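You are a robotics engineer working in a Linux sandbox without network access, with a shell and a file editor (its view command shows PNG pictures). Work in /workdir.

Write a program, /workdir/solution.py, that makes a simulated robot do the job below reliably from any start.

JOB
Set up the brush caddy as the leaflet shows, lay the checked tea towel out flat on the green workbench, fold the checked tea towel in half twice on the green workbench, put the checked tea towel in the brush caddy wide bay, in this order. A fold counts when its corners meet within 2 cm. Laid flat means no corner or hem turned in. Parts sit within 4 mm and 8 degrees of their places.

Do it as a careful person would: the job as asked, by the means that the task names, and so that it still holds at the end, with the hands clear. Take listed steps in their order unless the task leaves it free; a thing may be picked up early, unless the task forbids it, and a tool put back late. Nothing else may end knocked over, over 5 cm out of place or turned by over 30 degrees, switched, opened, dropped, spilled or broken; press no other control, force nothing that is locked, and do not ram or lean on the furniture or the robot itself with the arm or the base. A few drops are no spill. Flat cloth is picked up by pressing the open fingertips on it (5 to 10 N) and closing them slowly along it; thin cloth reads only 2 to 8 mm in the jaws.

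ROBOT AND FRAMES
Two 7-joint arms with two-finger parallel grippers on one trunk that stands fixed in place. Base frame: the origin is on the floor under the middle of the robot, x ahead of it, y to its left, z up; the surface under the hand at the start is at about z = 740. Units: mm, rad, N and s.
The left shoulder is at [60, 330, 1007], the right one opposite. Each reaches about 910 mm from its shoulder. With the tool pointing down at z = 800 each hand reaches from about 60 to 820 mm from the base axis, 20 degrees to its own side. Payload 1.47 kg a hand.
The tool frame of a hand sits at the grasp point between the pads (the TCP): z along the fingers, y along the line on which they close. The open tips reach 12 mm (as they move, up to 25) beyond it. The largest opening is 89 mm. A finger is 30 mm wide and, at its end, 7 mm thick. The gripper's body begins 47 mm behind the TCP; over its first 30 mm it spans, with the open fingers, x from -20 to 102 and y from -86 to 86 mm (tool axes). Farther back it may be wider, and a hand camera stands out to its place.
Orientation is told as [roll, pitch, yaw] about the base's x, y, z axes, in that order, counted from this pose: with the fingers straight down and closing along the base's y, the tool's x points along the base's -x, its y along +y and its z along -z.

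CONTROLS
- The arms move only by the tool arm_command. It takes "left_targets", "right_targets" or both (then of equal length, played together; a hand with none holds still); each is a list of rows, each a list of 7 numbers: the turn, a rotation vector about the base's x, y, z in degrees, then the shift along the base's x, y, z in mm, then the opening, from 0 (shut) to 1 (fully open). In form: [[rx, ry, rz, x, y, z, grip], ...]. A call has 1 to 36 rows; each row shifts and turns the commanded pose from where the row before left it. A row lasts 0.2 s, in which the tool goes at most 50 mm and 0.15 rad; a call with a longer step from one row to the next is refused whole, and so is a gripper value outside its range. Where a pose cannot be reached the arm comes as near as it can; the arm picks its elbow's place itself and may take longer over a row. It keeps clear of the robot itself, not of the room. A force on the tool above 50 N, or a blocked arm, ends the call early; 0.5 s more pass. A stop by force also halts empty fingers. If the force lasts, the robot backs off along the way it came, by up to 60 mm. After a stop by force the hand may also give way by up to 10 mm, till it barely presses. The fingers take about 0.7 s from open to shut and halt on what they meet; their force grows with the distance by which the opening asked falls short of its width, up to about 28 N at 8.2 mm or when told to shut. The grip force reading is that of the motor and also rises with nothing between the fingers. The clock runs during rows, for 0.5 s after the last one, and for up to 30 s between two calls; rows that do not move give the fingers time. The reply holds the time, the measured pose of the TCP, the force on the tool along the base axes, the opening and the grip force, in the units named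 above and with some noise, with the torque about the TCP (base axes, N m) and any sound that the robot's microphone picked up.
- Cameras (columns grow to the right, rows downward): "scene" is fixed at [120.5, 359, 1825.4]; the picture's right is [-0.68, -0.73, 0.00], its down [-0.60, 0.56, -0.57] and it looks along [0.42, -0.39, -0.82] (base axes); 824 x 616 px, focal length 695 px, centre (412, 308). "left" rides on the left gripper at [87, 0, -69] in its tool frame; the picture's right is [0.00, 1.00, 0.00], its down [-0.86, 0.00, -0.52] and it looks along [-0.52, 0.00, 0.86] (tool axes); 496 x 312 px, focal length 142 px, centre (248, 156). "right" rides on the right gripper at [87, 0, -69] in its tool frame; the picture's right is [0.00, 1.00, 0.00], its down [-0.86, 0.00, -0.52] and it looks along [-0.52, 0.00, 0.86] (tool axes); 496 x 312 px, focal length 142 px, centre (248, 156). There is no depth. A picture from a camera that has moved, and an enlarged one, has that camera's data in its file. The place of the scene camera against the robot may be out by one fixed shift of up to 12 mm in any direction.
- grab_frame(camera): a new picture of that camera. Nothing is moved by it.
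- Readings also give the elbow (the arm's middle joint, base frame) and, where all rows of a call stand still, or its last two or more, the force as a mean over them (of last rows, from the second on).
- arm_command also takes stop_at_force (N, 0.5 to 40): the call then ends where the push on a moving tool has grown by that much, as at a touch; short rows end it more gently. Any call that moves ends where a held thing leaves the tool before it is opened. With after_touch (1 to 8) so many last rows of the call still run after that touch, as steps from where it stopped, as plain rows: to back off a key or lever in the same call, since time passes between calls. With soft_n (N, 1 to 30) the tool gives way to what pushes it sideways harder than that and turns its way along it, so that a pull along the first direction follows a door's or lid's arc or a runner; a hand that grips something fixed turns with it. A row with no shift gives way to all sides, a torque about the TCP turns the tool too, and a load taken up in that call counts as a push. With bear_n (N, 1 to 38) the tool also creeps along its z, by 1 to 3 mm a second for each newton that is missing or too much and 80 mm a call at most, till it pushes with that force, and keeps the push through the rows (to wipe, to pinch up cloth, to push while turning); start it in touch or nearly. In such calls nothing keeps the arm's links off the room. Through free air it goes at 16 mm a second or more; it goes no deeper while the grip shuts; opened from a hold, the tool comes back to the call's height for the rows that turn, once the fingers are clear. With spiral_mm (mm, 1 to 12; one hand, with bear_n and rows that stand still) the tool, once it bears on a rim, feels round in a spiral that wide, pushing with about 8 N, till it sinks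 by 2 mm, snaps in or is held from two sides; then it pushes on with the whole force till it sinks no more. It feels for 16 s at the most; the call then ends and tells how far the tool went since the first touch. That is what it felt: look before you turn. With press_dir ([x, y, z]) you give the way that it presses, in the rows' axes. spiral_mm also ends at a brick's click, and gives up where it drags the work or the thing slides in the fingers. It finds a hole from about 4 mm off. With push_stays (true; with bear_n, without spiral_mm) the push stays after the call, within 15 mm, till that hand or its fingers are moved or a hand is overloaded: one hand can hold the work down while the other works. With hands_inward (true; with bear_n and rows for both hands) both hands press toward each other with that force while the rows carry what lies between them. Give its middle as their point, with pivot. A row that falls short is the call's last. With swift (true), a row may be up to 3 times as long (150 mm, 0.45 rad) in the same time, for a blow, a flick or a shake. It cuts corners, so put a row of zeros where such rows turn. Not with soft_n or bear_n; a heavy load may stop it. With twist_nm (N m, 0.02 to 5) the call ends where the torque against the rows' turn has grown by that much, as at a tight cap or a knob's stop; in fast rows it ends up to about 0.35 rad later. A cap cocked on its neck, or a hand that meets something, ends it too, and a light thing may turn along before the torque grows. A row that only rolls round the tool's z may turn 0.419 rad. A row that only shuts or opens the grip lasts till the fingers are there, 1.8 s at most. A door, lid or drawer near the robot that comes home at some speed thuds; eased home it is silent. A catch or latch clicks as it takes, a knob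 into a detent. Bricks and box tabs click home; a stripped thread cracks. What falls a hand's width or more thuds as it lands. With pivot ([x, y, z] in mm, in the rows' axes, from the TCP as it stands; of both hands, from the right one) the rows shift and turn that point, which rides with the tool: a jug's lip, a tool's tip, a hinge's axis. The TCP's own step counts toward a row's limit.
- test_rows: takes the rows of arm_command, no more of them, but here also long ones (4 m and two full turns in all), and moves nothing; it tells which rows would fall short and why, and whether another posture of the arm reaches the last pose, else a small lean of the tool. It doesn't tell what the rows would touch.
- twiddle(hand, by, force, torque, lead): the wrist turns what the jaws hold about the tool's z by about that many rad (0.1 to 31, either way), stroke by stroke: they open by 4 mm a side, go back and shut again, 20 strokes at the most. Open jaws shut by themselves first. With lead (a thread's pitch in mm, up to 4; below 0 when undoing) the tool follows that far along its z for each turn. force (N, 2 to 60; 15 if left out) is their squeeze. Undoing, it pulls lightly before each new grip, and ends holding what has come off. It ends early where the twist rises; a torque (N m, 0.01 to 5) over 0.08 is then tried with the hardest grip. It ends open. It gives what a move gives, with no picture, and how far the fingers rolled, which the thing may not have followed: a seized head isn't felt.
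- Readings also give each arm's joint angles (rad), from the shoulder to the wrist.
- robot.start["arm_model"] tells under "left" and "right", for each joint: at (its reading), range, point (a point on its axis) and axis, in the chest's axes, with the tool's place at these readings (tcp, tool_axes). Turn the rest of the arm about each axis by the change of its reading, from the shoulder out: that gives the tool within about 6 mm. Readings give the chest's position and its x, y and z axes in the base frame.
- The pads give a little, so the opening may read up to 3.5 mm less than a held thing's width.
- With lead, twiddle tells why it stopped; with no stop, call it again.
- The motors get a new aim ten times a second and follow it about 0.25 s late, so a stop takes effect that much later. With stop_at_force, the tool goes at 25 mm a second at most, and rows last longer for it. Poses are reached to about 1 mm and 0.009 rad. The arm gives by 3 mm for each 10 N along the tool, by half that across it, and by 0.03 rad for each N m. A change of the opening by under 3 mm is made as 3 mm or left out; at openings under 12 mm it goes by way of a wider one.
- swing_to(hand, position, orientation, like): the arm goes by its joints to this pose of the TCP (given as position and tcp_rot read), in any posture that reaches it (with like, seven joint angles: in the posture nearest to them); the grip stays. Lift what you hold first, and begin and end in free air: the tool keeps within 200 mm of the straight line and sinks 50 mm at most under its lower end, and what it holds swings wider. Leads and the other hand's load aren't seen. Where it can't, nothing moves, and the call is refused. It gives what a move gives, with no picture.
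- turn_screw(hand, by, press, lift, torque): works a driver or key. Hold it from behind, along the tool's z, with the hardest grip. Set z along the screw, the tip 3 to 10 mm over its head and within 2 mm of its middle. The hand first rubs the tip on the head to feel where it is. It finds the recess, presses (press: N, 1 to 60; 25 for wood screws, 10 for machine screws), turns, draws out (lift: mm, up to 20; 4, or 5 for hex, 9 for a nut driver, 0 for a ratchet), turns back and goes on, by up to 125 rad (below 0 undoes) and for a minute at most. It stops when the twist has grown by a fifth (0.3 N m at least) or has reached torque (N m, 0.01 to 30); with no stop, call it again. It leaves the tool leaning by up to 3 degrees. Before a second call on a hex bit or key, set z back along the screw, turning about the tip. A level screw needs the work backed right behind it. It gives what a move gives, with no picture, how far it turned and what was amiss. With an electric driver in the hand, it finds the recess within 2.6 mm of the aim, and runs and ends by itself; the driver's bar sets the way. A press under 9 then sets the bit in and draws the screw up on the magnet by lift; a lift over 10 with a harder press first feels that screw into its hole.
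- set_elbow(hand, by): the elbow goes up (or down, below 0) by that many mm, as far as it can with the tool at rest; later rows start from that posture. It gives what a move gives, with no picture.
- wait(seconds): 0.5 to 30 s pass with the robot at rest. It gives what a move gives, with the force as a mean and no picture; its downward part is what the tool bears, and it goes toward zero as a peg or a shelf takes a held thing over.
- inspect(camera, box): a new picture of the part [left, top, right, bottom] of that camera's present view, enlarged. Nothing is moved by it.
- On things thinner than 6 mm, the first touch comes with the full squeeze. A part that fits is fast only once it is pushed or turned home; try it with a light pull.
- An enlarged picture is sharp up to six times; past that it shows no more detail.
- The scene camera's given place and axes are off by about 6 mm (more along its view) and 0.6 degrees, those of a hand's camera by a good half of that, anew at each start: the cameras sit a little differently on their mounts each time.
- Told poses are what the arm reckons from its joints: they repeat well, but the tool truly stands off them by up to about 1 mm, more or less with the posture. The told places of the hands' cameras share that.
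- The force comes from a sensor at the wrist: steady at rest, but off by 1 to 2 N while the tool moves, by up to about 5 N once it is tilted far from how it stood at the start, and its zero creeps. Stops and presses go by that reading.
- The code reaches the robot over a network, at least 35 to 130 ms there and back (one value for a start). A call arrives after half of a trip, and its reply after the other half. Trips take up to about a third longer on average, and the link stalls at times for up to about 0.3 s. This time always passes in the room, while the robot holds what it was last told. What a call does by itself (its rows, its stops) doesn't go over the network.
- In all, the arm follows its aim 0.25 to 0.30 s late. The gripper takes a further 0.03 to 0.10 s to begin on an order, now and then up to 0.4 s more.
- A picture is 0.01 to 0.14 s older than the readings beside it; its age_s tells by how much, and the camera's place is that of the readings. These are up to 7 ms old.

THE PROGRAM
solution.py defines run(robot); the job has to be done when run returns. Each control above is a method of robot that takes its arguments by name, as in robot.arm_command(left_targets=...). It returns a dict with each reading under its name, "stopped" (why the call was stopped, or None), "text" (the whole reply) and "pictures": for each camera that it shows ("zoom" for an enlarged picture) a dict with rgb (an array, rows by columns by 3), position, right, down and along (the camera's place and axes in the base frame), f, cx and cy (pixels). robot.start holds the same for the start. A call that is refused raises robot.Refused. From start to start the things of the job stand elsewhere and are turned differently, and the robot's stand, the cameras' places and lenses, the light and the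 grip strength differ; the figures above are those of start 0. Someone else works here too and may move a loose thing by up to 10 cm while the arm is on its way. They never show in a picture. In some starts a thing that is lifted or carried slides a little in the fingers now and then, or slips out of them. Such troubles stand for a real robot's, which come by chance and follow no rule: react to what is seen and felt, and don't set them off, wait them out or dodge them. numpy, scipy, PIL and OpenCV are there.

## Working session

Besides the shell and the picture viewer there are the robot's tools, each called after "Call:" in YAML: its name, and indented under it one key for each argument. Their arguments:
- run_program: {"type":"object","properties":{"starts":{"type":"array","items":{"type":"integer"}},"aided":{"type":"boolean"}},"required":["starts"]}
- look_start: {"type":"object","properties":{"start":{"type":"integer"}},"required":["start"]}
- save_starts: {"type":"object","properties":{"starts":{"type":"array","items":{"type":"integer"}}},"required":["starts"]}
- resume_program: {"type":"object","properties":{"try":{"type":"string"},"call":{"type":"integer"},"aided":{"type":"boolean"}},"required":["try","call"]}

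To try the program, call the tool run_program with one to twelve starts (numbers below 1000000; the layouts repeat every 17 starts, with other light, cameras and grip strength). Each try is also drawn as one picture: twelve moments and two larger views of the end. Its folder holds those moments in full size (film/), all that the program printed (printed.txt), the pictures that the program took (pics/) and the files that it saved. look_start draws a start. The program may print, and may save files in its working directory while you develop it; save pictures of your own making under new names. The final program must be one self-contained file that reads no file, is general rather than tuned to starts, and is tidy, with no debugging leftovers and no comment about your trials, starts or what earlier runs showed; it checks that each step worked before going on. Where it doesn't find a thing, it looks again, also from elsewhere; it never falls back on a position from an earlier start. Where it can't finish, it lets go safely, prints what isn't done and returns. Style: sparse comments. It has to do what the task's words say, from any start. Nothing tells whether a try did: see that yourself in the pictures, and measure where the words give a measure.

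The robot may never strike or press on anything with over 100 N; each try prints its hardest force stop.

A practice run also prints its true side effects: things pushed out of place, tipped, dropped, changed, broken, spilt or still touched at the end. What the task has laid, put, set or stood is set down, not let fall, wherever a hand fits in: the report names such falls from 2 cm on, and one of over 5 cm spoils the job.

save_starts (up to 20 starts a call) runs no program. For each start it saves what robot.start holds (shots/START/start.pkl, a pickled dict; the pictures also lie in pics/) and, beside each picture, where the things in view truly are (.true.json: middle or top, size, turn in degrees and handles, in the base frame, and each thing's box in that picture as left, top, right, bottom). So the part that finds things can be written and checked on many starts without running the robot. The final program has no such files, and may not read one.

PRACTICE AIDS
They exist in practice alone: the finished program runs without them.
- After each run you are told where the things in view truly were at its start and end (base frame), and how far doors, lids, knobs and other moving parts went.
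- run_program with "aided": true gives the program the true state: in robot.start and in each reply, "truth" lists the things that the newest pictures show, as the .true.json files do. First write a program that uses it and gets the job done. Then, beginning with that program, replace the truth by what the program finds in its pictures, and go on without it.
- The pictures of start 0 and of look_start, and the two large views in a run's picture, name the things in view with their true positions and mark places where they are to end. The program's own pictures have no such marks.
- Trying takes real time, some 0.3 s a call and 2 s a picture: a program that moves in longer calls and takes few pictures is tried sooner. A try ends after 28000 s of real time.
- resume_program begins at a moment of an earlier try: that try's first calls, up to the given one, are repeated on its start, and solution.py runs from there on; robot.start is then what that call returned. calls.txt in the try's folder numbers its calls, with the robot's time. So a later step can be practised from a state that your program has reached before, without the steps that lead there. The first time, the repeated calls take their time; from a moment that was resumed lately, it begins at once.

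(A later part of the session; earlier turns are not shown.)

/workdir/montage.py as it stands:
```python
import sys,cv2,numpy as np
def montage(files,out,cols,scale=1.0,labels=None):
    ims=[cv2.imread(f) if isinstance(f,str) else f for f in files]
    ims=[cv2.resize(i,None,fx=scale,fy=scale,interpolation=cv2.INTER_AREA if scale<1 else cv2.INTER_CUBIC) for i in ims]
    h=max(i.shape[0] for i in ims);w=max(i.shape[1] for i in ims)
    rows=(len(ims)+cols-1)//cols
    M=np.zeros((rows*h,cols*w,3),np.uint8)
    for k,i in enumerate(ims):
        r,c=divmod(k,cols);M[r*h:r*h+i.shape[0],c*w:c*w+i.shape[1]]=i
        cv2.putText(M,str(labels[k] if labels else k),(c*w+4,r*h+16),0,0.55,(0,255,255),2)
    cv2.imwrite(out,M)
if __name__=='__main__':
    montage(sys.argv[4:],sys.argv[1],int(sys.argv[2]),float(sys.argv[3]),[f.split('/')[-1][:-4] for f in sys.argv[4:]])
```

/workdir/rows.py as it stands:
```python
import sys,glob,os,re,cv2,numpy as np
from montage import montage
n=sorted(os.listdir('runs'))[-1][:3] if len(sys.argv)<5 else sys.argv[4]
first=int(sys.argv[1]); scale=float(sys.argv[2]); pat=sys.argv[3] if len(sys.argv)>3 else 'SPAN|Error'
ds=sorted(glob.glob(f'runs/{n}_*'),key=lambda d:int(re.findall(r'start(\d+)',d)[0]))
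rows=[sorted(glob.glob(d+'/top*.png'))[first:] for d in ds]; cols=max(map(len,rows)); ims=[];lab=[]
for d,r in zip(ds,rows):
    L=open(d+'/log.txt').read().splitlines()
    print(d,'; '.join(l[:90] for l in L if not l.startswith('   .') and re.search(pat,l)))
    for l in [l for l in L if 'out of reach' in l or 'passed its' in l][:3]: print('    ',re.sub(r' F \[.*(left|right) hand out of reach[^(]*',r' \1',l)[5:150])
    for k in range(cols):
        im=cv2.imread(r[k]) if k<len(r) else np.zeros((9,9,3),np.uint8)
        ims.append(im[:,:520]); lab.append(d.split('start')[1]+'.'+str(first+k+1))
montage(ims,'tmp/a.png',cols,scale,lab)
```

Call:
run_program:
  starts: [3,5,7,9,11,14]
  aided: true

```text
start 3: the program ran to its end; ended at 162 s after 80 calls; force stops 0; side effects: none; picture: runs/023_start3/film.png
truly, at the start (base frame, mm): brush caddy middle [335.0, -114.0, 760.0], turned -89.0 degrees; caddy handle middle [578.0, -140.0, 791.0], turned -93.0 degrees; red tube middle [496.0, -10.0, 783.0], turned -93.0 degrees; red stencil brush middle [548.0, -62.0, 811.0], turned -93.0 degrees; paste stick middle [597.0, 36.0, 787.0], turned 62.0 degrees; yellow tube middle [494.0, -60.0, 783.0], turned -93.0 degrees; yellow stencil brush middle [552.0, 38.0, 811.0], turned -93.0 degrees; paste stick middle [533.0, -120.0, 787.0], turned 26.0 degrees; blue tube middle [533.0, -229.0, 783.0], turned 145.0 degrees; blue stencil brush middle [550.0, -12.0, 811.0], turned -93.0 degrees; paste stick middle [473.0, -302.0, 781.0], turned 68.0 degrees; checked tea towel middle [395.0, -482.0, 762.0], its own corners [[369.0, -366.0, 741.0], [351.0, -477.0, 741.0], [389.0, -580.0, 741.0], [406.0, -409.0, 747.0]], 18% lying open; green workbench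 top [598.0, -348.0, 740.0], turned -90.0 degrees; brush caddy wide bay top [334.0, -59.0, 748.0], turned -89.0 degrees; brush board middle [533.0, -86.0, 758.0], turned -93.0 degrees; small yellow t-shirt middle [469.0, 387.0, 772.0], its own corners (two of the hem, then the upper outer ends) [[378.0, 357.0, 746.0], [465.0, 349.0, 742.0], [543.0, 316.0, 743.0], [437.0, 482.0, 741.0]], the middle of its top edge [558.0, 433.0, 747.0], 23% lying open
truly, at the end (base frame, mm): brush caddy middle [335.0, -114.0, 760.0], turned -89.0 degrees; caddy handle middle [578.0, -140.0, 791.0], turned -93.0 degrees; red tube middle [496.0, -10.0, 783.0], turned -93.0 degrees; red stencil brush middle [548.0, -62.0, 811.0], turned -93.0 degrees; paste stick middle [597.0, 36.0, 787.0], turned 62.0 degrees; yellow tube middle [494.0, -60.0, 783.0], turned -93.0 degrees; yellow stencil brush middle [552.0, 38.0, 811.0], turned -93.0 degrees; paste stick middle [533.0, -120.0, 787.0], turned 26.0 degrees; blue tube middle [533.0, -229.0, 783.0], turned 145.0 degrees; blue stencil brush middle [550.0, -12.0, 811.0], turned -93.0 degrees; paste stick middle [400.0, -316.0, 781.0], turned 71.0 degrees; checked tea towel middle [401.0, -621.0, 759.0], its own corners [[405.0, -690.0, 745.0], [473.0, -620.0, 748.0], [437.0, -528.0, 744.0], [396.0, -693.0, 741.0]], 18% lying open; green workbench top [598.0, -348.0, 740.0], turned -90.0 degrees; brush caddy wide bay top [334.0, -59.0, 748.0], turned -89.0 degrees; brush board middle [533.0, -86.0, 758.0], turned -93.0 degrees

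start 5: the program ran to its end; ended at 139 s after 72 calls; force stops 0; side effects: none; picture: runs/023_start5/film.png
truly, at the start (base frame, mm): brush caddy middle [374.0, -221.0, 760.0], turned -86.0 degrees; caddy handle middle [631.0, -273.0, 791.0], turned -89.0 degrees; red tube middle [646.0, -4.0, 754.0], turned 152.0 degrees; red stencil brush middle [596.0, -197.0, 811.0], turned -89.0 degrees; paste stick middle [552.0, -250.0, 787.0], turned -89.0 degrees; yellow tube middle [542.0, -197.0, 783.0], turned -89.0 degrees; yellow stencil brush middle [595.0, -97.0, 811.0], turned -89.0 degrees; paste stick middle [598.0, -298.0, 787.0], turned 150.0 degrees; blue tube middle [541.0, -97.0, 783.0], turned -89.0 degrees; blue stencil brush middle [595.0, -147.0, 811.0], turned -89.0 degrees; paste stick middle [576.0, -416.0, 781.0], turned 14.0 degrees; checked tea towel middle [465.0, -587.0, 763.0], its own corners [[423.0, -468.0, 741.0], [415.0, -575.0, 741.0], [473.0, -690.0, 741.0], [453.0, -535.0, 774.0]], 19% lying open; green workbench top [648.0, -448.0, 740.0], turned -90.0 degrees; brush caddy wide bay top [371.0, -167.0, 748.0], turned -86.0 degrees; brush board middle [582.0, -222.0, 758.0], turned -89.0 degrees; caddy leaflet middle [825.0, -377.0, 873.0], turned -98.0 degrees
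truly, at the end (base frame, mm): brush caddy middle [374.0, -221.0, 760.0], turned -86.0 degrees; caddy handle middle [631.0, -273.0, 791.0], turned -89.0 degrees; red tube middle [646.0, -4.0, 754.0], turned 152.0 degrees; red stencil brush middle [596.0, -197.0, 811.0], turned -89.0 degrees; paste stick middle [552.0, -250.0, 787.0], turned -89.0 degrees; yellow tube middle [542.0, -197.0, 783.0], turned -89.0 degrees; yellow stencil brush middle [595.0, -97.0, 811.0], turned -89.0 degrees; paste stick middle [598.0, -298.0, 787.0], turned 150.0 degrees; blue tube middle [541.0, -97.0, 783.0], turned -89.0 degrees; blue stencil brush middle [595.0, -147.0, 811.0], turned -89.0 degrees; paste stick middle [576.0, -416.0, 781.0], turned 14.0 degrees; checked tea towel middle [495.0, -553.0, 755.0], its own corners [[386.0, -641.0, 754.0], [471.0, -701.0, 744.0], [489.0, -429.0, 741.0], [509.0, -443.0, 741.0]], 30% lying open; green workbench top [648.0, -448.0, 740.0], turned -90.0 degrees; brush caddy wide bay top [371.0, -167.0, 748.0], turned -86.0 degrees; small yellow t-shirt middle [519.0, 287.0, 772.0], its own corners (two of the hem, then the upper outer ends) [[428.0, 257.0, 746.0], [515.0, 248.0, 742.0], [594.0, 216.0, 743.0], [487.0, 382.0, 741.0]], the middle of its top edge [608.0, 333.0, 747.0], 23% lying open; brush board middle [582.0, -222.0, 758.0], turned -89.0 degrees

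start 7: the program ran to its end; ended at 153 s after 73 calls; force stops 0; side effects: none; picture: runs/023_start7/film.png
truly, at the start (base frame, mm): brush caddy middle [371.0, -101.0, 761.0], turned -92.0 degrees; caddy handle middle [633.0, -92.0, 791.0], turned -88.0 degrees; red tube middle [637.0, 95.0, 783.0], turned -5.0 degrees; red stencil brush middle [596.0, -16.0, 811.0], turned -88.0 degrees; paste stick middle [529.0, -88.0, 787.0], turned -86.0 degrees; yellow tube middle [542.0, -18.0, 783.0], turned -88.0 degrees; yellow stencil brush middle [592.0, 84.0, 811.0], turned -88.0 degrees; paste stick middle [597.0, -88.0, 787.0], turned 92.0 degrees; blue tube middle [538.0, 82.0, 783.0], turned -88.0 degrees; blue stencil brush middle [594.0, 34.0, 811.0], turned -88.0 degrees; paste stick middle [543.0, -276.0, 781.0], turned 168.0 degrees; checked tea towel middle [437.0, -359.0, 763.0], its own corners [[466.0, -254.0, 740.0], [408.0, -361.0, 741.0], [436.0, -459.0, 741.0], [380.0, -380.0, 753.0]], 16% lying open; green workbench top [648.0, -298.0, 740.0], turned -90.0 degrees; brush caddy wide bay top [373.0, -46.0, 749.0], turned -92.0 degrees; small yellow t-shirt middle [519.0, 437.0, 772.0], its own corners (two of the hem, then the upper outer ends) [[428.0, 407.0, 746.0], [515.0, 398.0, 742.0], [594.0, 366.0, 743.0], [487.0, 532.0, 741.0]], the middle of its top edge [608.0, 483.0, 747.0], 23% lying open; brush board middle [583.0, -41.0, 758.0], turned -88.0 degrees
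truly, at the end (base frame, mm): brush caddy middle [371.0, -101.0, 760.0], turned -92.0 degrees; caddy handle middle [633.0, -92.0, 791.0], turned -88.0 degrees; red tube middle [637.0, 95.0, 783.0], turned -5.0 degrees; red stencil brush middle [596.0, -16.0, 811.0], turned -88.0 degrees; paste stick middle [529.0, -88.0, 787.0], turned -86.0 degrees; yellow tube middle [542.0, -18.0, 783.0], turned -88.0 degrees; yellow stencil brush middle [592.0, 84.0, 811.0], turned -88.0 degrees; paste stick middle [597.0, -88.0, 787.0], turned 92.0 degrees; blue tube middle [538.0, 82.0, 783.0], turned -88.0 degrees; blue stencil brush middle [594.0, 34.0, 811.0], turned -88.0 degrees; paste stick middle [575.0, -272.0, 753.0], turned 100.0 degrees; checked tea towel middle [586.0, -456.0, 753.0], its own corners [[568.0, -540.0, 741.0], [492.0, -532.0, 747.0], [667.0, -331.0, 753.0], [609.0, -333.0, 742.0]], 29% lying open; green workbench top [648.0, -298.0, 740.0], turned -90.0 degrees; brush caddy wide bay top [373.0, -46.0, 748.0], turned -92.0 degrees; brush board middle [583.0, -41.0, 758.0], turned -88.0 degrees; caddy leaflet middle [821.0, -213.0, 873.0], turned -80.0 degrees

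start 9: the program ran to its end; ended at 262 s after 133 calls; force stops 1, the hardest at 50 N; side effects: none; picture: runs/023_start9/film.png
truly, at the start (base frame, mm): brush caddy middle [355.0, -79.0, 760.0], turned -90.0 degrees; caddy handle middle [583.0, -126.0, 791.0], turned -91.0 degrees; red tube middle [497.0, 2.0, 783.0], turned -91.0 degrees; red stencil brush middle [550.0, -49.0, 811.0], turned -91.0 degrees; paste stick middle [544.0, -93.0, 787.0], turned -36.0 degrees; yellow tube middle [659.0, 51.0, 754.0], turned 97.0 degrees; yellow stencil brush middle [552.0, 51.0, 811.0], turned -91.0 degrees; paste stick middle [516.0, -152.0, 787.0], turned -177.0 degrees; blue tube middle [498.0, 52.0, 783.0], turned -91.0 degrees; blue stencil brush middle [551.0, 1.0, 811.0], turned -91.0 degrees; paste stick middle [513.0, -305.0, 781.0], turned 42.0 degrees; checked tea towel middle [446.0, -494.0, 761.0], its own corners [[427.0, -380.0, 741.0], [399.0, -489.0, 741.0], [426.0, -610.0, 741.0], [469.0, -442.0, 744.0]], 21% lying open; green workbench top [598.0, -348.0, 740.0], turned -90.0 degrees; brush caddy wide bay top [354.0, -24.0, 748.0], turned -90.0 degrees; brush board middle [536.0, -74.0, 758.0], turned -91.0 degrees; small yellow t-shirt middle [469.0, 387.0, 772.0], its own corners (two of the hem, then the upper outer ends) [[378.0, 357.0, 746.0], [465.0, 349.0, 742.0], [543.0, 316.0, 743.0], [437.0, 482.0, 741.0]], the middle of its top edge [558.0, 433.0, 747.0], 23% lying open
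truly, at the end (base frame, mm): brush caddy middle [355.0, -79.0, 760.0], turned -90.0 degrees; caddy handle middle [583.0, -126.0, 791.0], turned -91.0 degrees; red tube middle [497.0, 2.0, 783.0], turned -91.0 degrees; red stencil brush middle [550.0, -49.0, 811.0], turned -91.0 degrees; paste stick middle [544.0, -93.0, 787.0], turned -36.0 degrees; yellow tube middle [659.0, 51.0, 754.0], turned 97.0 degrees; yellow stencil brush middle [552.0, 51.0, 811.0], turned -91.0 degrees; paste stick middle [516.0, -152.0, 787.0], turned -177.0 degrees; blue tube middle [498.0, 52.0, 783.0], turned -91.0 degrees; blue stencil brush middle [551.0, 1.0, 811.0], turned -91.0 degrees; paste stick middle [479.0, -252.0, 753.0], turned -63.0 degrees; checked tea towel middle [347.0, -410.0, 751.0], its own corners [[339.0, -555.0, 741.0], [362.0, -420.0, 742.0], [425.0, -447.0, 745.0], [432.0, -458.0, 766.0]], 32% lying open; green workbench top [598.0, -348.0, 740.0], turned -90.0 degrees; brush caddy wide bay top [354.0, -24.0, 748.0], turned -90.0 degrees; brush board middle [536.0, -74.0, 758.0], turned -91.0 degrees

start 11: the program ran to its end; ended at 233 s after 110 calls; force stops 2, the hardest at 50 N; side effects: none; picture: runs/023_start11/film.png
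truly, at the start (base frame, mm): brush caddy middle [396.0, -109.0, 760.0], turned -88.0 degrees; caddy handle middle [634.0, -102.0, 791.0], turned -89.0 degrees; red tube middle [544.0, 23.0, 783.0], turned -89.0 degrees; red stencil brush middle [599.0, -26.0, 811.0], turned -89.0 degrees; paste stick middle [687.0, 77.0, 752.0], turned -89.0 degrees; yellow tube middle [598.0, -85.0, 783.0], turned -102.0 degrees; yellow stencil brush middle [598.0, 74.0, 811.0], turned -89.0 degrees; paste stick middle [565.0, -179.0, 787.0], turned 67.0 degrees; blue tube middle [638.0, 23.0, 783.0], turned 175.0 degrees; blue stencil brush middle [598.0, 24.0, 811.0], turned -89.0 degrees; paste stick middle [574.0, -300.0, 781.0], turned 4.0 degrees; checked tea towel middle [485.0, -482.0, 761.0], its own corners [[488.0, -373.0, 741.0], [442.0, -456.0, 741.0], [450.0, -579.0, 742.0], [487.0, -431.0, 774.0]], 20% lying open; green workbench top [648.0, -298.0, 740.0], turned -90.0 degrees; brush caddy wide bay top [393.0, -54.0, 748.0], turned -88.0 degrees; brush board middle [586.0, -51.0, 758.0], turned -89.0 degrees; small yellow t-shirt middle [519.0, 437.0, 772.0], its own corners (two of the hem, then the upper outer ends) [[428.0, 407.0, 746.0], [515.0, 399.0, 742.0], [593.0, 366.0, 743.0], [487.0, 532.0, 741.0]], the middle of its top edge [608.0, 483.0, 747.0], 23% lying open
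truly, at the end (base frame, mm): brush caddy middle [396.0, -109.0, 760.0], turned -88.0 degrees; caddy handle middle [634.0, -102.0, 791.0], turned -89.0 degrees; red tube middle [544.0, 23.0, 783.0], turned -89.0 degrees; red stencil brush middle [599.0, -26.0, 811.0], turned -89.0 degrees; paste stick middle [687.0, 77.0, 752.0], turned -89.0 degrees; yellow tube middle [598.0, -85.0, 783.0], turned -102.0 degrees; yellow stencil brush middle [598.0, 74.0, 811.0], turned -89.0 degrees; paste stick middle [565.0, -179.0, 787.0], turned 67.0 degrees; blue tube middle [638.0, 23.0, 783.0], turned 175.0 degrees; blue stencil brush middle [598.0, 24.0, 811.0], turned -89.0 degrees; paste stick middle [574.0, -300.0, 781.0], turned 4.0 degrees; checked tea towel middle [446.0, -439.0, 757.0], its own corners [[459.0, -321.0, 747.0], [422.0, -370.0, 741.0], [435.0, -506.0, 744.0], [461.0, -407.0, 741.0]], 21% lying open; green workbench top [648.0, -298.0, 740.0], turned -90.0 degrees; brush caddy wide bay top [393.0, -54.0, 748.0], turned -88.0 degrees; brush board middle [586.0, -51.0, 758.0], turned -89.0 degrees; caddy leaflet middle [824.0, -305.0, 873.0], turned -78.0 degrees

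start 14: the program ran to its end; ended at 203 s after 100 calls; force stops 0; side effects: none; picture: runs/023_start14/film.png
truly, at the start (base frame, mm): brush caddy middle [431.0, -206.0, 760.0], turned -87.0 degrees; caddy handle middle [689.0, -199.0, 791.0], turned -91.0 degrees; red tube middle [603.0, -70.0, 783.0], turned -91.0 degrees; red stencil brush middle [656.0, -121.0, 811.0], turned -91.0 degrees; paste stick middle [651.0, -292.0, 787.0], turned -180.0 degrees; yellow tube middle [602.0, -120.0, 783.0], turned -91.0 degrees; yellow stencil brush middle [658.0, -21.0, 811.0], turned -91.0 degrees; paste stick middle [610.0, -225.0, 787.0], turned -91.0 degrees; blue tube middle [604.0, -20.0, 783.0], turned -91.0 degrees; blue stencil brush middle [657.0, -71.0, 811.0], turned -91.0 degrees; paste stick middle [610.0, -337.0, 752.0], turned -175.0 degrees; checked tea towel middle [594.0, -505.0, 760.0], its own corners [[564.0, -395.0, 741.0], [547.0, -505.0, 741.0], [591.0, -603.0, 741.0], [581.0, -440.0, 764.0]], 19% lying open; green workbench top [698.0, -398.0, 740.0], turned -90.0 degrees; brush caddy wide bay top [428.0, -151.0, 748.0], turned -87.0 degrees; small yellow t-shirt middle [569.0, 337.0, 772.0], its own corners (two of the hem, then the upper outer ends) [[478.0, 307.0, 746.0], [565.0, 299.0, 742.0], [643.0, 266.0, 743.0], [537.0, 432.0, 741.0]], the middle of its top edge [658.0, 383.0, 747.0], 23% lying open; brush board middle [642.0, -146.0, 758.0], turned -91.0 degrees
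truly, at the end (base frame, mm): brush caddy middle [431.0, -206.0, 760.0], turned -87.0 degrees; caddy handle middle [689.0, -199.0, 791.0], turned -91.0 degrees; red tube middle [603.0, -70.0, 783.0], turned -91.0 degrees; red stencil brush middle [656.0, -121.0, 811.0], turned -91.0 degrees; paste stick middle [651.0, -292.0, 787.0], turned -180.0 degrees; yellow tube middle [602.0, -120.0, 783.0], turned -91.0 degrees; yellow stencil brush middle [658.0, -21.0, 811.0], turned -91.0 degrees; paste stick middle [610.0, -225.0, 787.0], turned -91.0 degrees; blue tube middle [604.0, -20.0, 783.0], turned -91.0 degrees; blue stencil brush middle [657.0, -71.0, 811.0], turned -91.0 degrees; paste stick middle [610.0, -337.0, 752.0], turned -175.0 degrees; checked tea towel middle [454.0, -536.0, 745.0], its own corners [[339.0, -685.0, 756.0], [303.0, -426.0, 744.0], [604.0, -391.0, 746.0], [563.0, -670.0, 751.0]], 83% lying open; green workbench top [698.0, -398.0, 740.0], turned -90.0 degrees; brush caddy wide bay top [428.0, -151.0, 748.0], turned -87.0 degrees; brush board middle [642.0, -146.0, 758.0], turned -91.0 degrees
```

```bash
cd /workdir; python3 rows.py 1 0.55; grep -h PINCH runs/023*/log.txt | awk '{printf "%s ", $7}'
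```

```text
runs/023_start3 SPAN 351.85; SPAN 248.61; Error the towel slipped out
runs/023_start5 SPAN 313.57; SPAN 244.42; Error the towel is out of reach
     133.2 rt437 l 12 [430.9, -150.8, 989.7] y112 l16 j3 0.2 left(row 5: the arm is stretched; short by 29.0 mm and 0.052 rad)
     134.0 rt440 l 9 [431.1, -151.3, 988.7] y112 l16 j3 0.2 left(row 1: the arm is stretched; short by 41.0 mm and 0.0 rad)
      the towel is out of reach
runs/023_start7 SPAN 305.79; SPAN 242.37; Error the towel is out of reach
     146.8 rt485 l 12 [450.7, -134.4, 989.8] y118 l16 j3 0.3 left(row 5: the arm is stretched; short by 33.0 mm and 0.052 rad)
     147.7 rt487 l 9 [451.4, -136.6, 988.3] y118 l16 j3 0.3 left(row 1: the arm is stretched; short by 38.0 mm and 0.0 rad)
      the towel is out of reach
runs/023_start9 SPAN 373.95; SPAN 237.31; SPAN 259.01; SPAN 271.45
     124.7 rt394 l 17 [544.9, -298.7, 787.9] y95 l18 j3 -0.0 F [0.4, 0.5, 1.3] g 2.9 27.7  stops so far: 1, the hardest at 50 N | stopped in row 17 (l
     124.7 rt394 r 17 [548.5, -535.9, 793.3] y-95 l0 j3 0.2 F [1.2, 0.2, 0.0] g 2.4 20.4  stops so far: 1, the hardest at 50 N | stopped in row 17 (le
runs/023_start11 Error the towel slipped out; SPAN 297.52; SPAN 146.22; Error the towel is out of reach
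     194.5 rt597 l 15 [529.5, -330.1, 899.0] y101 l26 j3 -0.2 left(row 2: the arm would meet the other arm; short by 14.0 mm and 0.0 rad)
     194.5 rt597 r 15 [514.6, -446.7, 838.0] y168 l1 j3 0.3 left(row 2: the arm would meet the other arm; short by 14.0 mm and 0.0 rad)
     201.7 rt638 l 9 [523.7, -314.4, 828.6] y115 l26 j3 -0.2 F [1.4, -1.5, -3.4] g 3.3 27.8 {'swift': True} stops so far: 1, the hardest at 50 N | sto
runs/023_start14 SPAN 325.08; SPAN 207.85; SPAN 243.87; Error the towel is out of reach
     196.2 rt590 l 11 [425.5, -165.3, 977.9] y101 l19 j3 0.1 left(row 5: the arm is stretched; short by 17.0 mm and 0.035 rad)
     197.1 rt593 l 8 [425.1, -168.0, 975.4] y101 l19 j3 0.1 left(row 1: the arm is stretched; short by 38.0 mm and 0.0 rad)
      the towel is out of reach
2.2 6.7 8.1 4.1 6.7 7.0 8.1 7.8 2.7 4.5 3.3 2.4 3.3 2.4 3.3 3.5 2.9 3.5 2.6 9.6 25.0 3.6 2.4 6.4 2.4 2.8 8.0 8.5 7.2 2.8 2.5 2.9 3.6 4.3 7.9 2.9 0.0 3.6 2.4 7.9 2.4 
```

View /workdir/tmp/a.png

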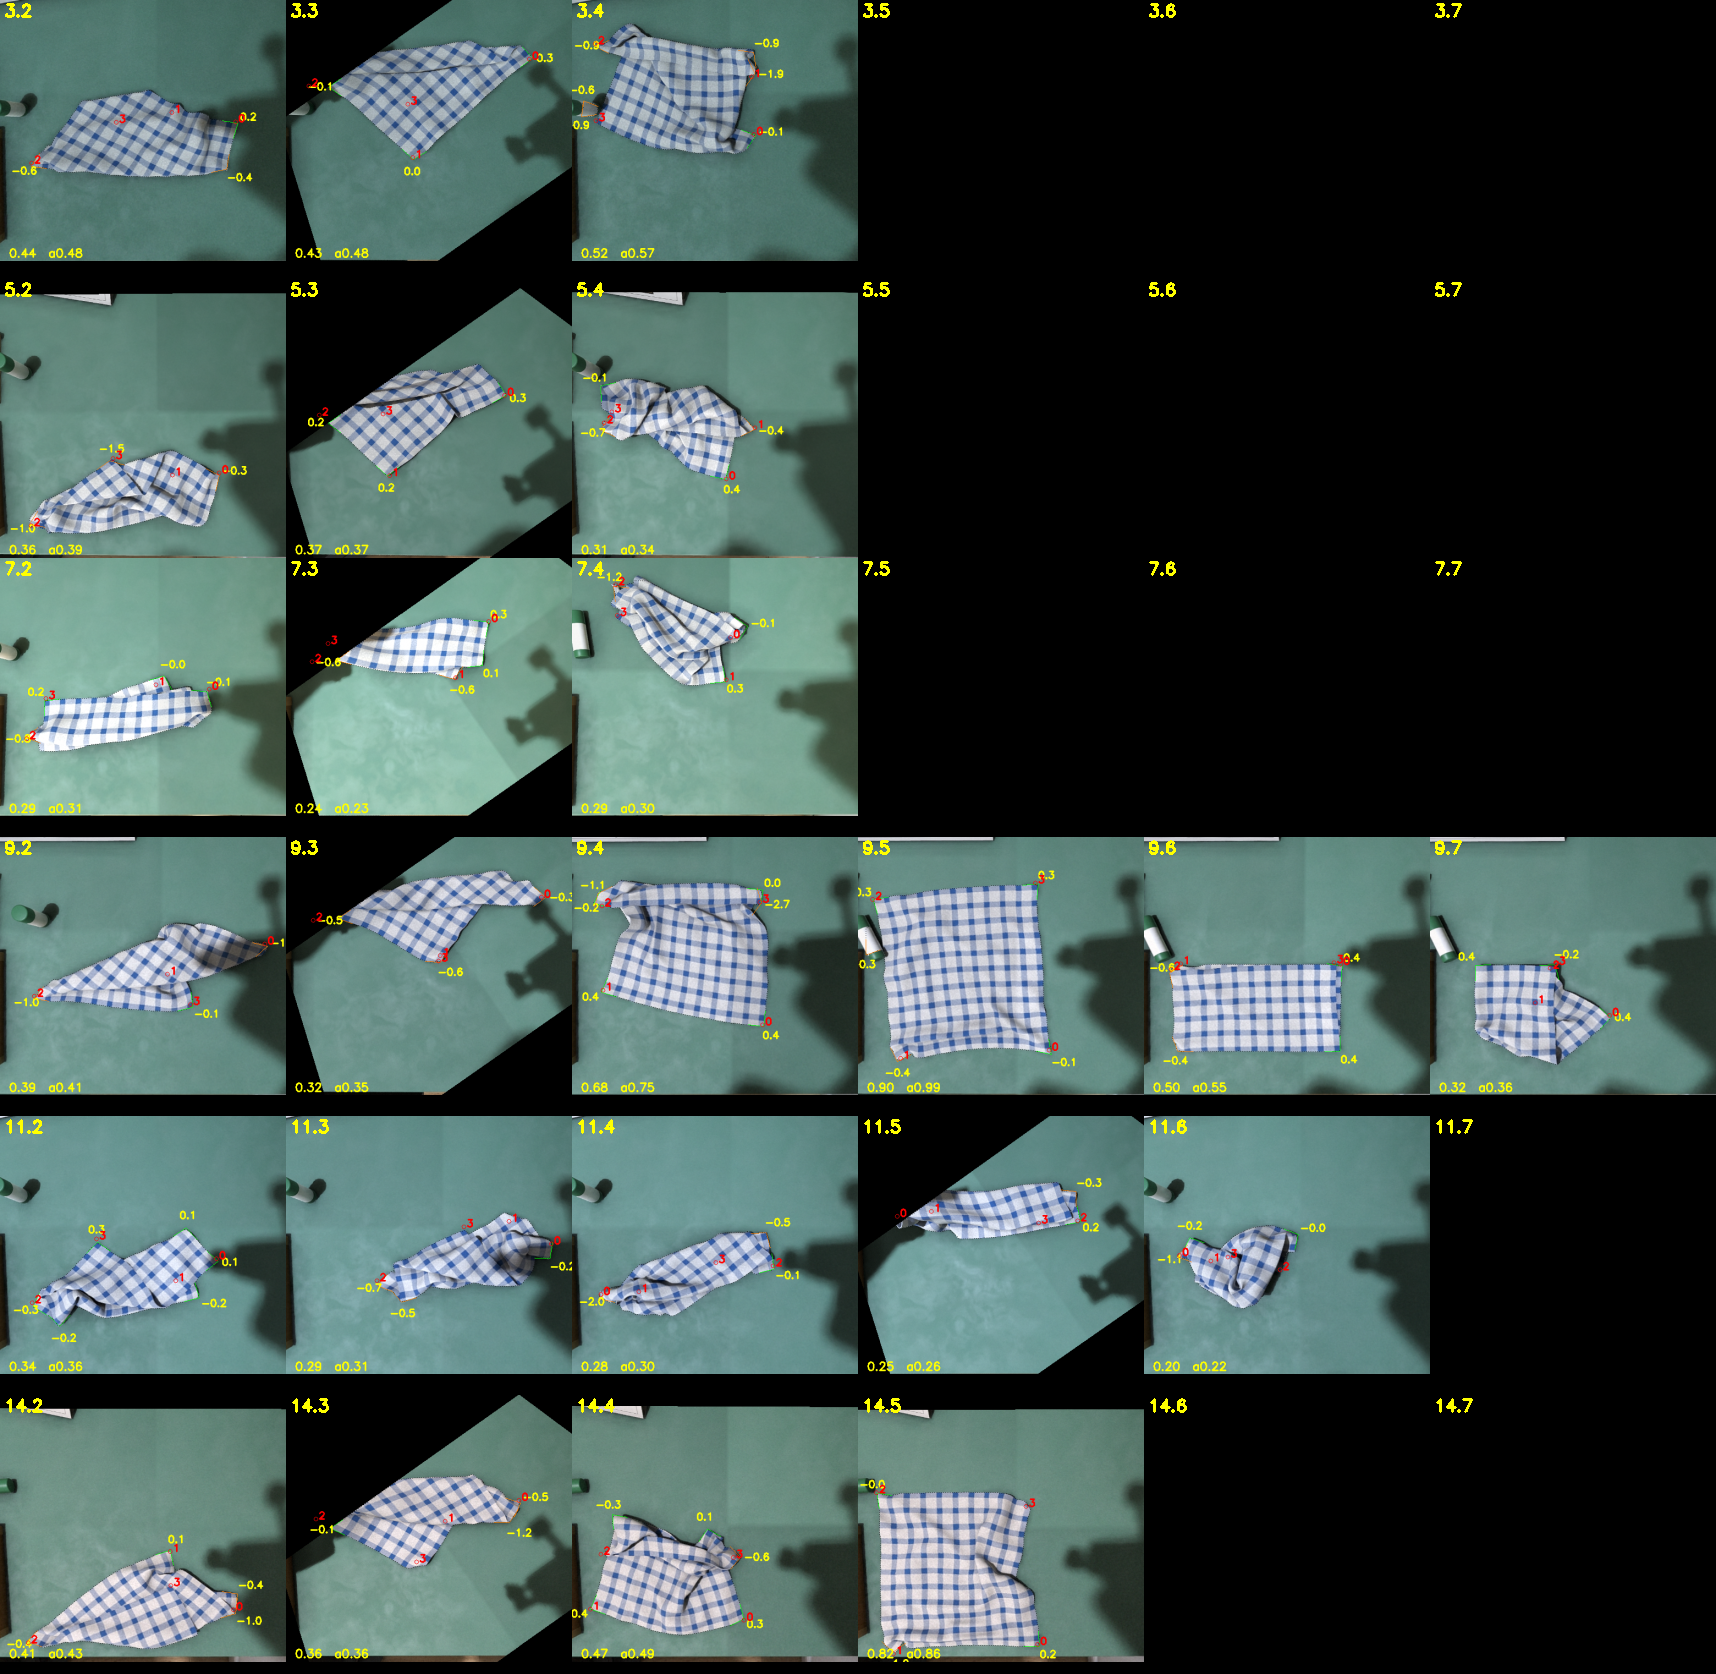

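```bash
cd /workdir; ls; ls src exp; wc -l src/*; cat src/00_head.py src/01_dev.py src/05_view.py src/10_kin.py
```

```text
build.py
devlib.py
exp
last.sh
lastn.sh
montage.py
pics
rows.py
runs
shots
solution.py
src
start0
t_kin.py
tmp
tops.sh
exp:
base0.py
c2.py
common.py
e1.py
e2.py
k1.py
k2.py
leaf.json
t1.py
t10.py
t11.py
t2.py
t3.py
t4.py
t5.py
t6.py
t7.py
t8.py
t9.py

src:
00_head.py
01_dev.py
05_view.py
10_kin.py
20_motion.py
60_towel_seen.py
70_towel.py
   70 src/00_head.py
   43 src/01_dev.py
   45 src/05_view.py
   62 src/10_kin.py
  197 src/20_motion.py
  128 src/60_towel_seen.py
  196 src/70_towel.py
  741 total
"""Sets up the brush caddy, then spreads, folds and stows the tea towel. Units: mm, degrees, N."""
import cv2
import numpy as np
from scipy import ndimage
from scipy.optimize import least_squares
from scipy.spatial.transform import Rotation

UP = np.array([0.0, 0.0, 1.0])
TOOL_DOWN = np.diag([-1.0, 1.0, -1.0])
FULL_OPENING = 88.8
CAMERA = np.array([87.0, 0.0, -69.0])


class Failed(Exception):
    """A step that did not work."""


def norm(v):
    return float(np.linalg.norm(v))


def unit(v):
    v = np.asarray(v, float)
    return v / max(norm(v), 1e-9)


def at(xy, z):
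    return np.array([xy[0], xy[1], z], float)


def heading(v):
    return float(np.degrees(np.arctan2(v[1], v[0])))


def direction(angle):
    return np.array([np.cos(np.radians(angle)), np.sin(np.radians(angle))])


def perp(v):
    return np.array([-v[1], v[0]])


def wrap(angle, period=360.0):
    return (angle + period / 2) % period - period / 2


def turn(axis, angle):
    return cv2.Rodrigues(unit(axis) * np.radians(angle))[0]


def rotvec(R):
    return Rotation.from_matrix(R).as_rotvec()


def tool(yaw, pitch=0.0, roll=0.0):
    """Fingers down, the camera behind them as seen along yaw; pitch swings the tips forward, roll to the left."""
    return turn(UP, yaw) @ turn([0, 1, 0], -pitch) @ turn([1, 0, 0], roll) @ TOOL_DOWN


def split_pose(R):
    """An orientation as a lean of the fingers from the vertical (rotation vector) and a yaw."""
    axis = np.cross(-UP, R[:, 2])
    lean = unit(axis) * np.arctan2(norm(axis), -R[2, 2])
    return lean, heading(-(cv2.Rodrigues(-lean)[0] @ R)[:, 0])


def join_pose(lean, yaw):
    return cv2.Rodrigues(np.asarray(lean, float))[0] @ tool(yaw)


import time, pickle, json  # DEV
T0 = time.time()  # DEV
LOG = open("log.txt", "a")  # DEV
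TRUTH = {}  # DEV
COUNT = [0]  # DEV
def log(*a):  # DEV
    print(*[np.round(x, 1).tolist() if isinstance(x, np.ndarray) else (round(x, 2) if isinstance(x, float) else x) for x in a], file=LOG, flush=True)  # DEV
def log_reply(r, rows, options):  # DEV
    extra = [l for l in r["text"].split("\n") if not l.startswith(("left_", "right_", "chest", "clock", "head")) and "joints allow" not in l]  # DEV
    for h in rows:  # DEV
        s = h.side  # DEV
        log("   .", r["clock"], "rt%d" % (time.time() - T0), s[0], len(rows[h]), r[s + "_position"], "y%.0f l%.0f j3 %.1f" % (split_pose(h.R)[1], np.degrees(norm(split_pose(h.R)[0])), h.q[2]), "F", r[s + "_wrist_force"], "g", r[s + "_opening"], r[s + "_grip_force"], options or "", " | ".join(extra)[:300])  # DEV
def note_truth(reply, data, camera, rig):  # DEV
    COUNT[0] += 1  # DEV
    if "truth" in reply:  # DEV
        TRUTH["all"] = reply["truth"]  # DEV
        for t in reply["truth"]: TRUTH[t["name"]] = t  # DEV
    with open("views.pkl", "ab") as f:  # DEV
        pickle.dump(dict(n=COUNT[0], camera=camera, data={k: v for k, v in data.items() if k != "rgb"}, truth=reply.get("truth"), clock=rig.reply["clock"], tag=TRUTH.get("tag"), mount=rig.hands[camera].mount.error.copy() if camera in rig.hands else None, state={k: v for k, v in rig.reply.items() if k.startswith(("left_", "right_"))}), f)  # DEV
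def true_towel():  # DEV
    t = TRUTH.get("checked tea towel")  # DEV
    if t is None: return None, 0  # DEV
    C = np.array(t["own_corners"])  # DEV
    log("TOWEL", C.astype(int).tolist(), t["lies_open"], t["top_z"], np.linalg.norm(C - np.roll(C, -1, 0), axis=1).round())  # DEV
    return C, t["lies_open"]  # DEV
def draw_cloth(cl, C=None, label="", marks=()):  # DEV
    im = np.uint8(cl.plan.rgb[..., ::-1]).copy(); px = lambda xy: tuple(int(round(a)) for a in (cl.plan.origin - xy[:2])[::-1])  # DEV
    if cl.found:  # DEV
        for p in cl.outline[::4]: cv2.circle(im, px(p), 0, (0, 0, 0), 1)  # DEV
        for c in cl.corners:  # DEV
            for h in c.hems: cv2.line(im, px(c.tip), px(c.tip + h * 28), (0, 255, 0) if c.score > -0.3 else (0, 128, 255), 1)  # DEV
            cv2.putText(im, "%.1f" % c.score, px(c.tip - c.inward * 22 + [-5, 15]), 0, 0.6, (0, 255, 255), 2)  # DEV
    if C is not None:  # DEV
        for k, c in enumerate(C): cv2.circle(im, px(c), 4, (0, 0, 255), 1); cv2.putText(im, str(k), px(c + [0, -5, 0]), 0, 0.6, (0, 0, 255), 2)  # DEV
    for m in marks: cv2.drawMarker(im, px(m), (255, 0, 255), 0, 14, 2)  # DEV
    cv2.putText(im, label, (5, im.shape[0] - 8), 0, 0.7, (0, 255, 255), 2)  # DEV
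    return im  # DEV
SHOTS = [0]  # DEV
def note_cloth(cl, label=""):  # DEV
    C, o = true_towel(); SHOTS[0] += 1  # DEV
    cv2.imwrite("top%02d.png" % SHOTS[0], draw_cloth(cl, C, "%s %.2f %s" % (TRUTH.get("label", ""), o, label + (" a%.2f" % (cl.area / 87500) if cl.found else ""))))  # DEV
def note_air(self):  # DEV
    self.rig.picture("right"); log("AIR", self.left.p, self.right.p, self.left.opening, self.right.opening); true_towel()  # DEV
# ---------------------------------------------------------------- cameras

class Mount:
    """How a hand camera truly sits, against what is told: a turn and a shift in its own axes."""

    def __init__(self):
        self.error = np.zeros(6)


class View:
    """A picture with the geometry of its camera."""

    def __init__(self, data, mount=None):
        self.rgb = np.ascontiguousarray(data["rgb"])
        self.height, self.width = self.rgb.shape[:2]
        self.f, self.centre = float(data["f"]), np.array([data["cx"], data["cy"]], float) - 0.5
        u, _, vt = np.linalg.svd(np.array([data["right"], data["down"], data["along"]], float).T)
        self.told = np.array(data["position"], float), u @ vt
        self.mount = mount or Mount()

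    @property
    def eye(self):
        return self.told[0] + self.told[1] @ self.mount.error[3:]

    @property
    def axes(self):
        return self.told[1] @ cv2.Rodrigues(self.mount.error[:3])[0]

    def project(self, points):
        local = (np.asarray(points, float) - self.eye) @ self.axes
        return self.centre + self.f * local[..., :2] / np.maximum(local[..., 2:], 1.0)

    def rays(self, pixels):
        flat = (np.asarray(pixels, float) - self.centre) / self.f
        return np.concatenate([flat, np.ones_like(flat[..., :1])], -1) @ self.axes.T

    def on_level(self, pixels, z):
        rays = self.rays(pixels)
        return self.eye + rays * ((z - self.eye[2]) / np.minimum(rays[..., 2:], -1e-6))

    def inside(self, pixels, margin=0.0):
        u, v = pixels[..., 0], pixels[..., 1]
        return (u >= margin) & (v >= margin) & (u <= self.width - 1 - margin) & (v <= self.height - 1 - margin)


# ---------------------------------------------------------------- kinematics

JOINT_ROOM = np.array([0.2, 0.2, 0.2, 0.62, 0.3, 0.2, 0.2])


class Chain:
    """Forward and inverse kinematics of one arm, in the base frame."""

    def __init__(self, start, side):
        model = start["arm_model"][side]
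        axes, origin = np.array(start["chest axes"]).T, np.array(start["chest position"])
        self.zero = np.array(model["at"])
        self.low, self.high = np.array(model["range"]).T
        self.points = np.array(model["point"]) @ axes.T + origin
        self.axes = np.array([unit(a) for a in model["axis"]]) @ axes.T
        self.tcp = axes @ np.array(model["tcp"]) + origin
        self.frame = axes @ np.array(model["tool_axes"]).T
        self.shoulder = self.points[0]
        self.sign = np.sign(self.axes[0][2])

    def forward(self, q):
        R, t = np.eye(3), np.zeros(3)
        points, axes = np.zeros((7, 3)), np.zeros((7, 3))
        for i in range(7):
            points[i], axes[i] = R @ self.points[i] + t, R @ self.axes[i]
            step = cv2.Rodrigues(axes[i] * (q[i] - self.zero[i]))[0]
            R, t = step @ R, step @ (t - points[i]) + points[i]
        return R @ self.tcp + t, R @ self.frame, points, axes

    def track(self, q, p, R, rounds=40, swivel=0.0):
        """Joint angles near q for a pose, with the elbow kept up; None if it is out of reach."""
        q = np.array(q, float)
        for n in range(rounds):
            now, frame, points, axes = self.forward(q)
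            error = np.r_[(p - now) / 300, cv2.Rodrigues(R @ frame.T)[0].ravel()]
            if n > 2 and norm(error) < 0.003:
                return q
            J = np.vstack([np.cross(axes, now - points).T / 300, axes.T])
            inverse = J.T @ np.linalg.inv(J @ J.T + 1e-3 * np.eye(6))
            step = inverse @ error
            if n < 6:
                step -= (np.eye(7) - inverse @ J)[:, 2] * 0.4 * (q[2] - swivel)
            q += step * min(1.0, 0.4 / max(np.abs(step).max(), 1e-9))
        return None

    def posture(self, p, R, swivel=0.0):
        """The elbow-up posture for a pose, whatever the joint limits; None if it is out of reach."""
        q = np.array([self.sign * np.radians(heading(p - self.shoulder)), 0.0, 0, 1.7, 0, 1.2, 0])
        q[6] -= self.sign * np.radians(wrap(split_pose(R)[1] - split_pose(self.forward(q)[1])[1]))
        q = self.track(q, p, R, 60, swivel)
        if q is not None:
            q[[4, 6]] = wrap(q[[4, 6]], 2 * np.pi)
        return q

    def solve(self, p, R, swivel=0.0):
        """The same, but only if it leaves every joint some room."""
        q = self.posture(np.asarray(p, float), R, swivel)
        if q is None or np.any(q < self.low + JOINT_ROOM) or np.any(q > self.high - np.minimum(JOINT_ROOM, 0.3)):
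            return None
        return q
```

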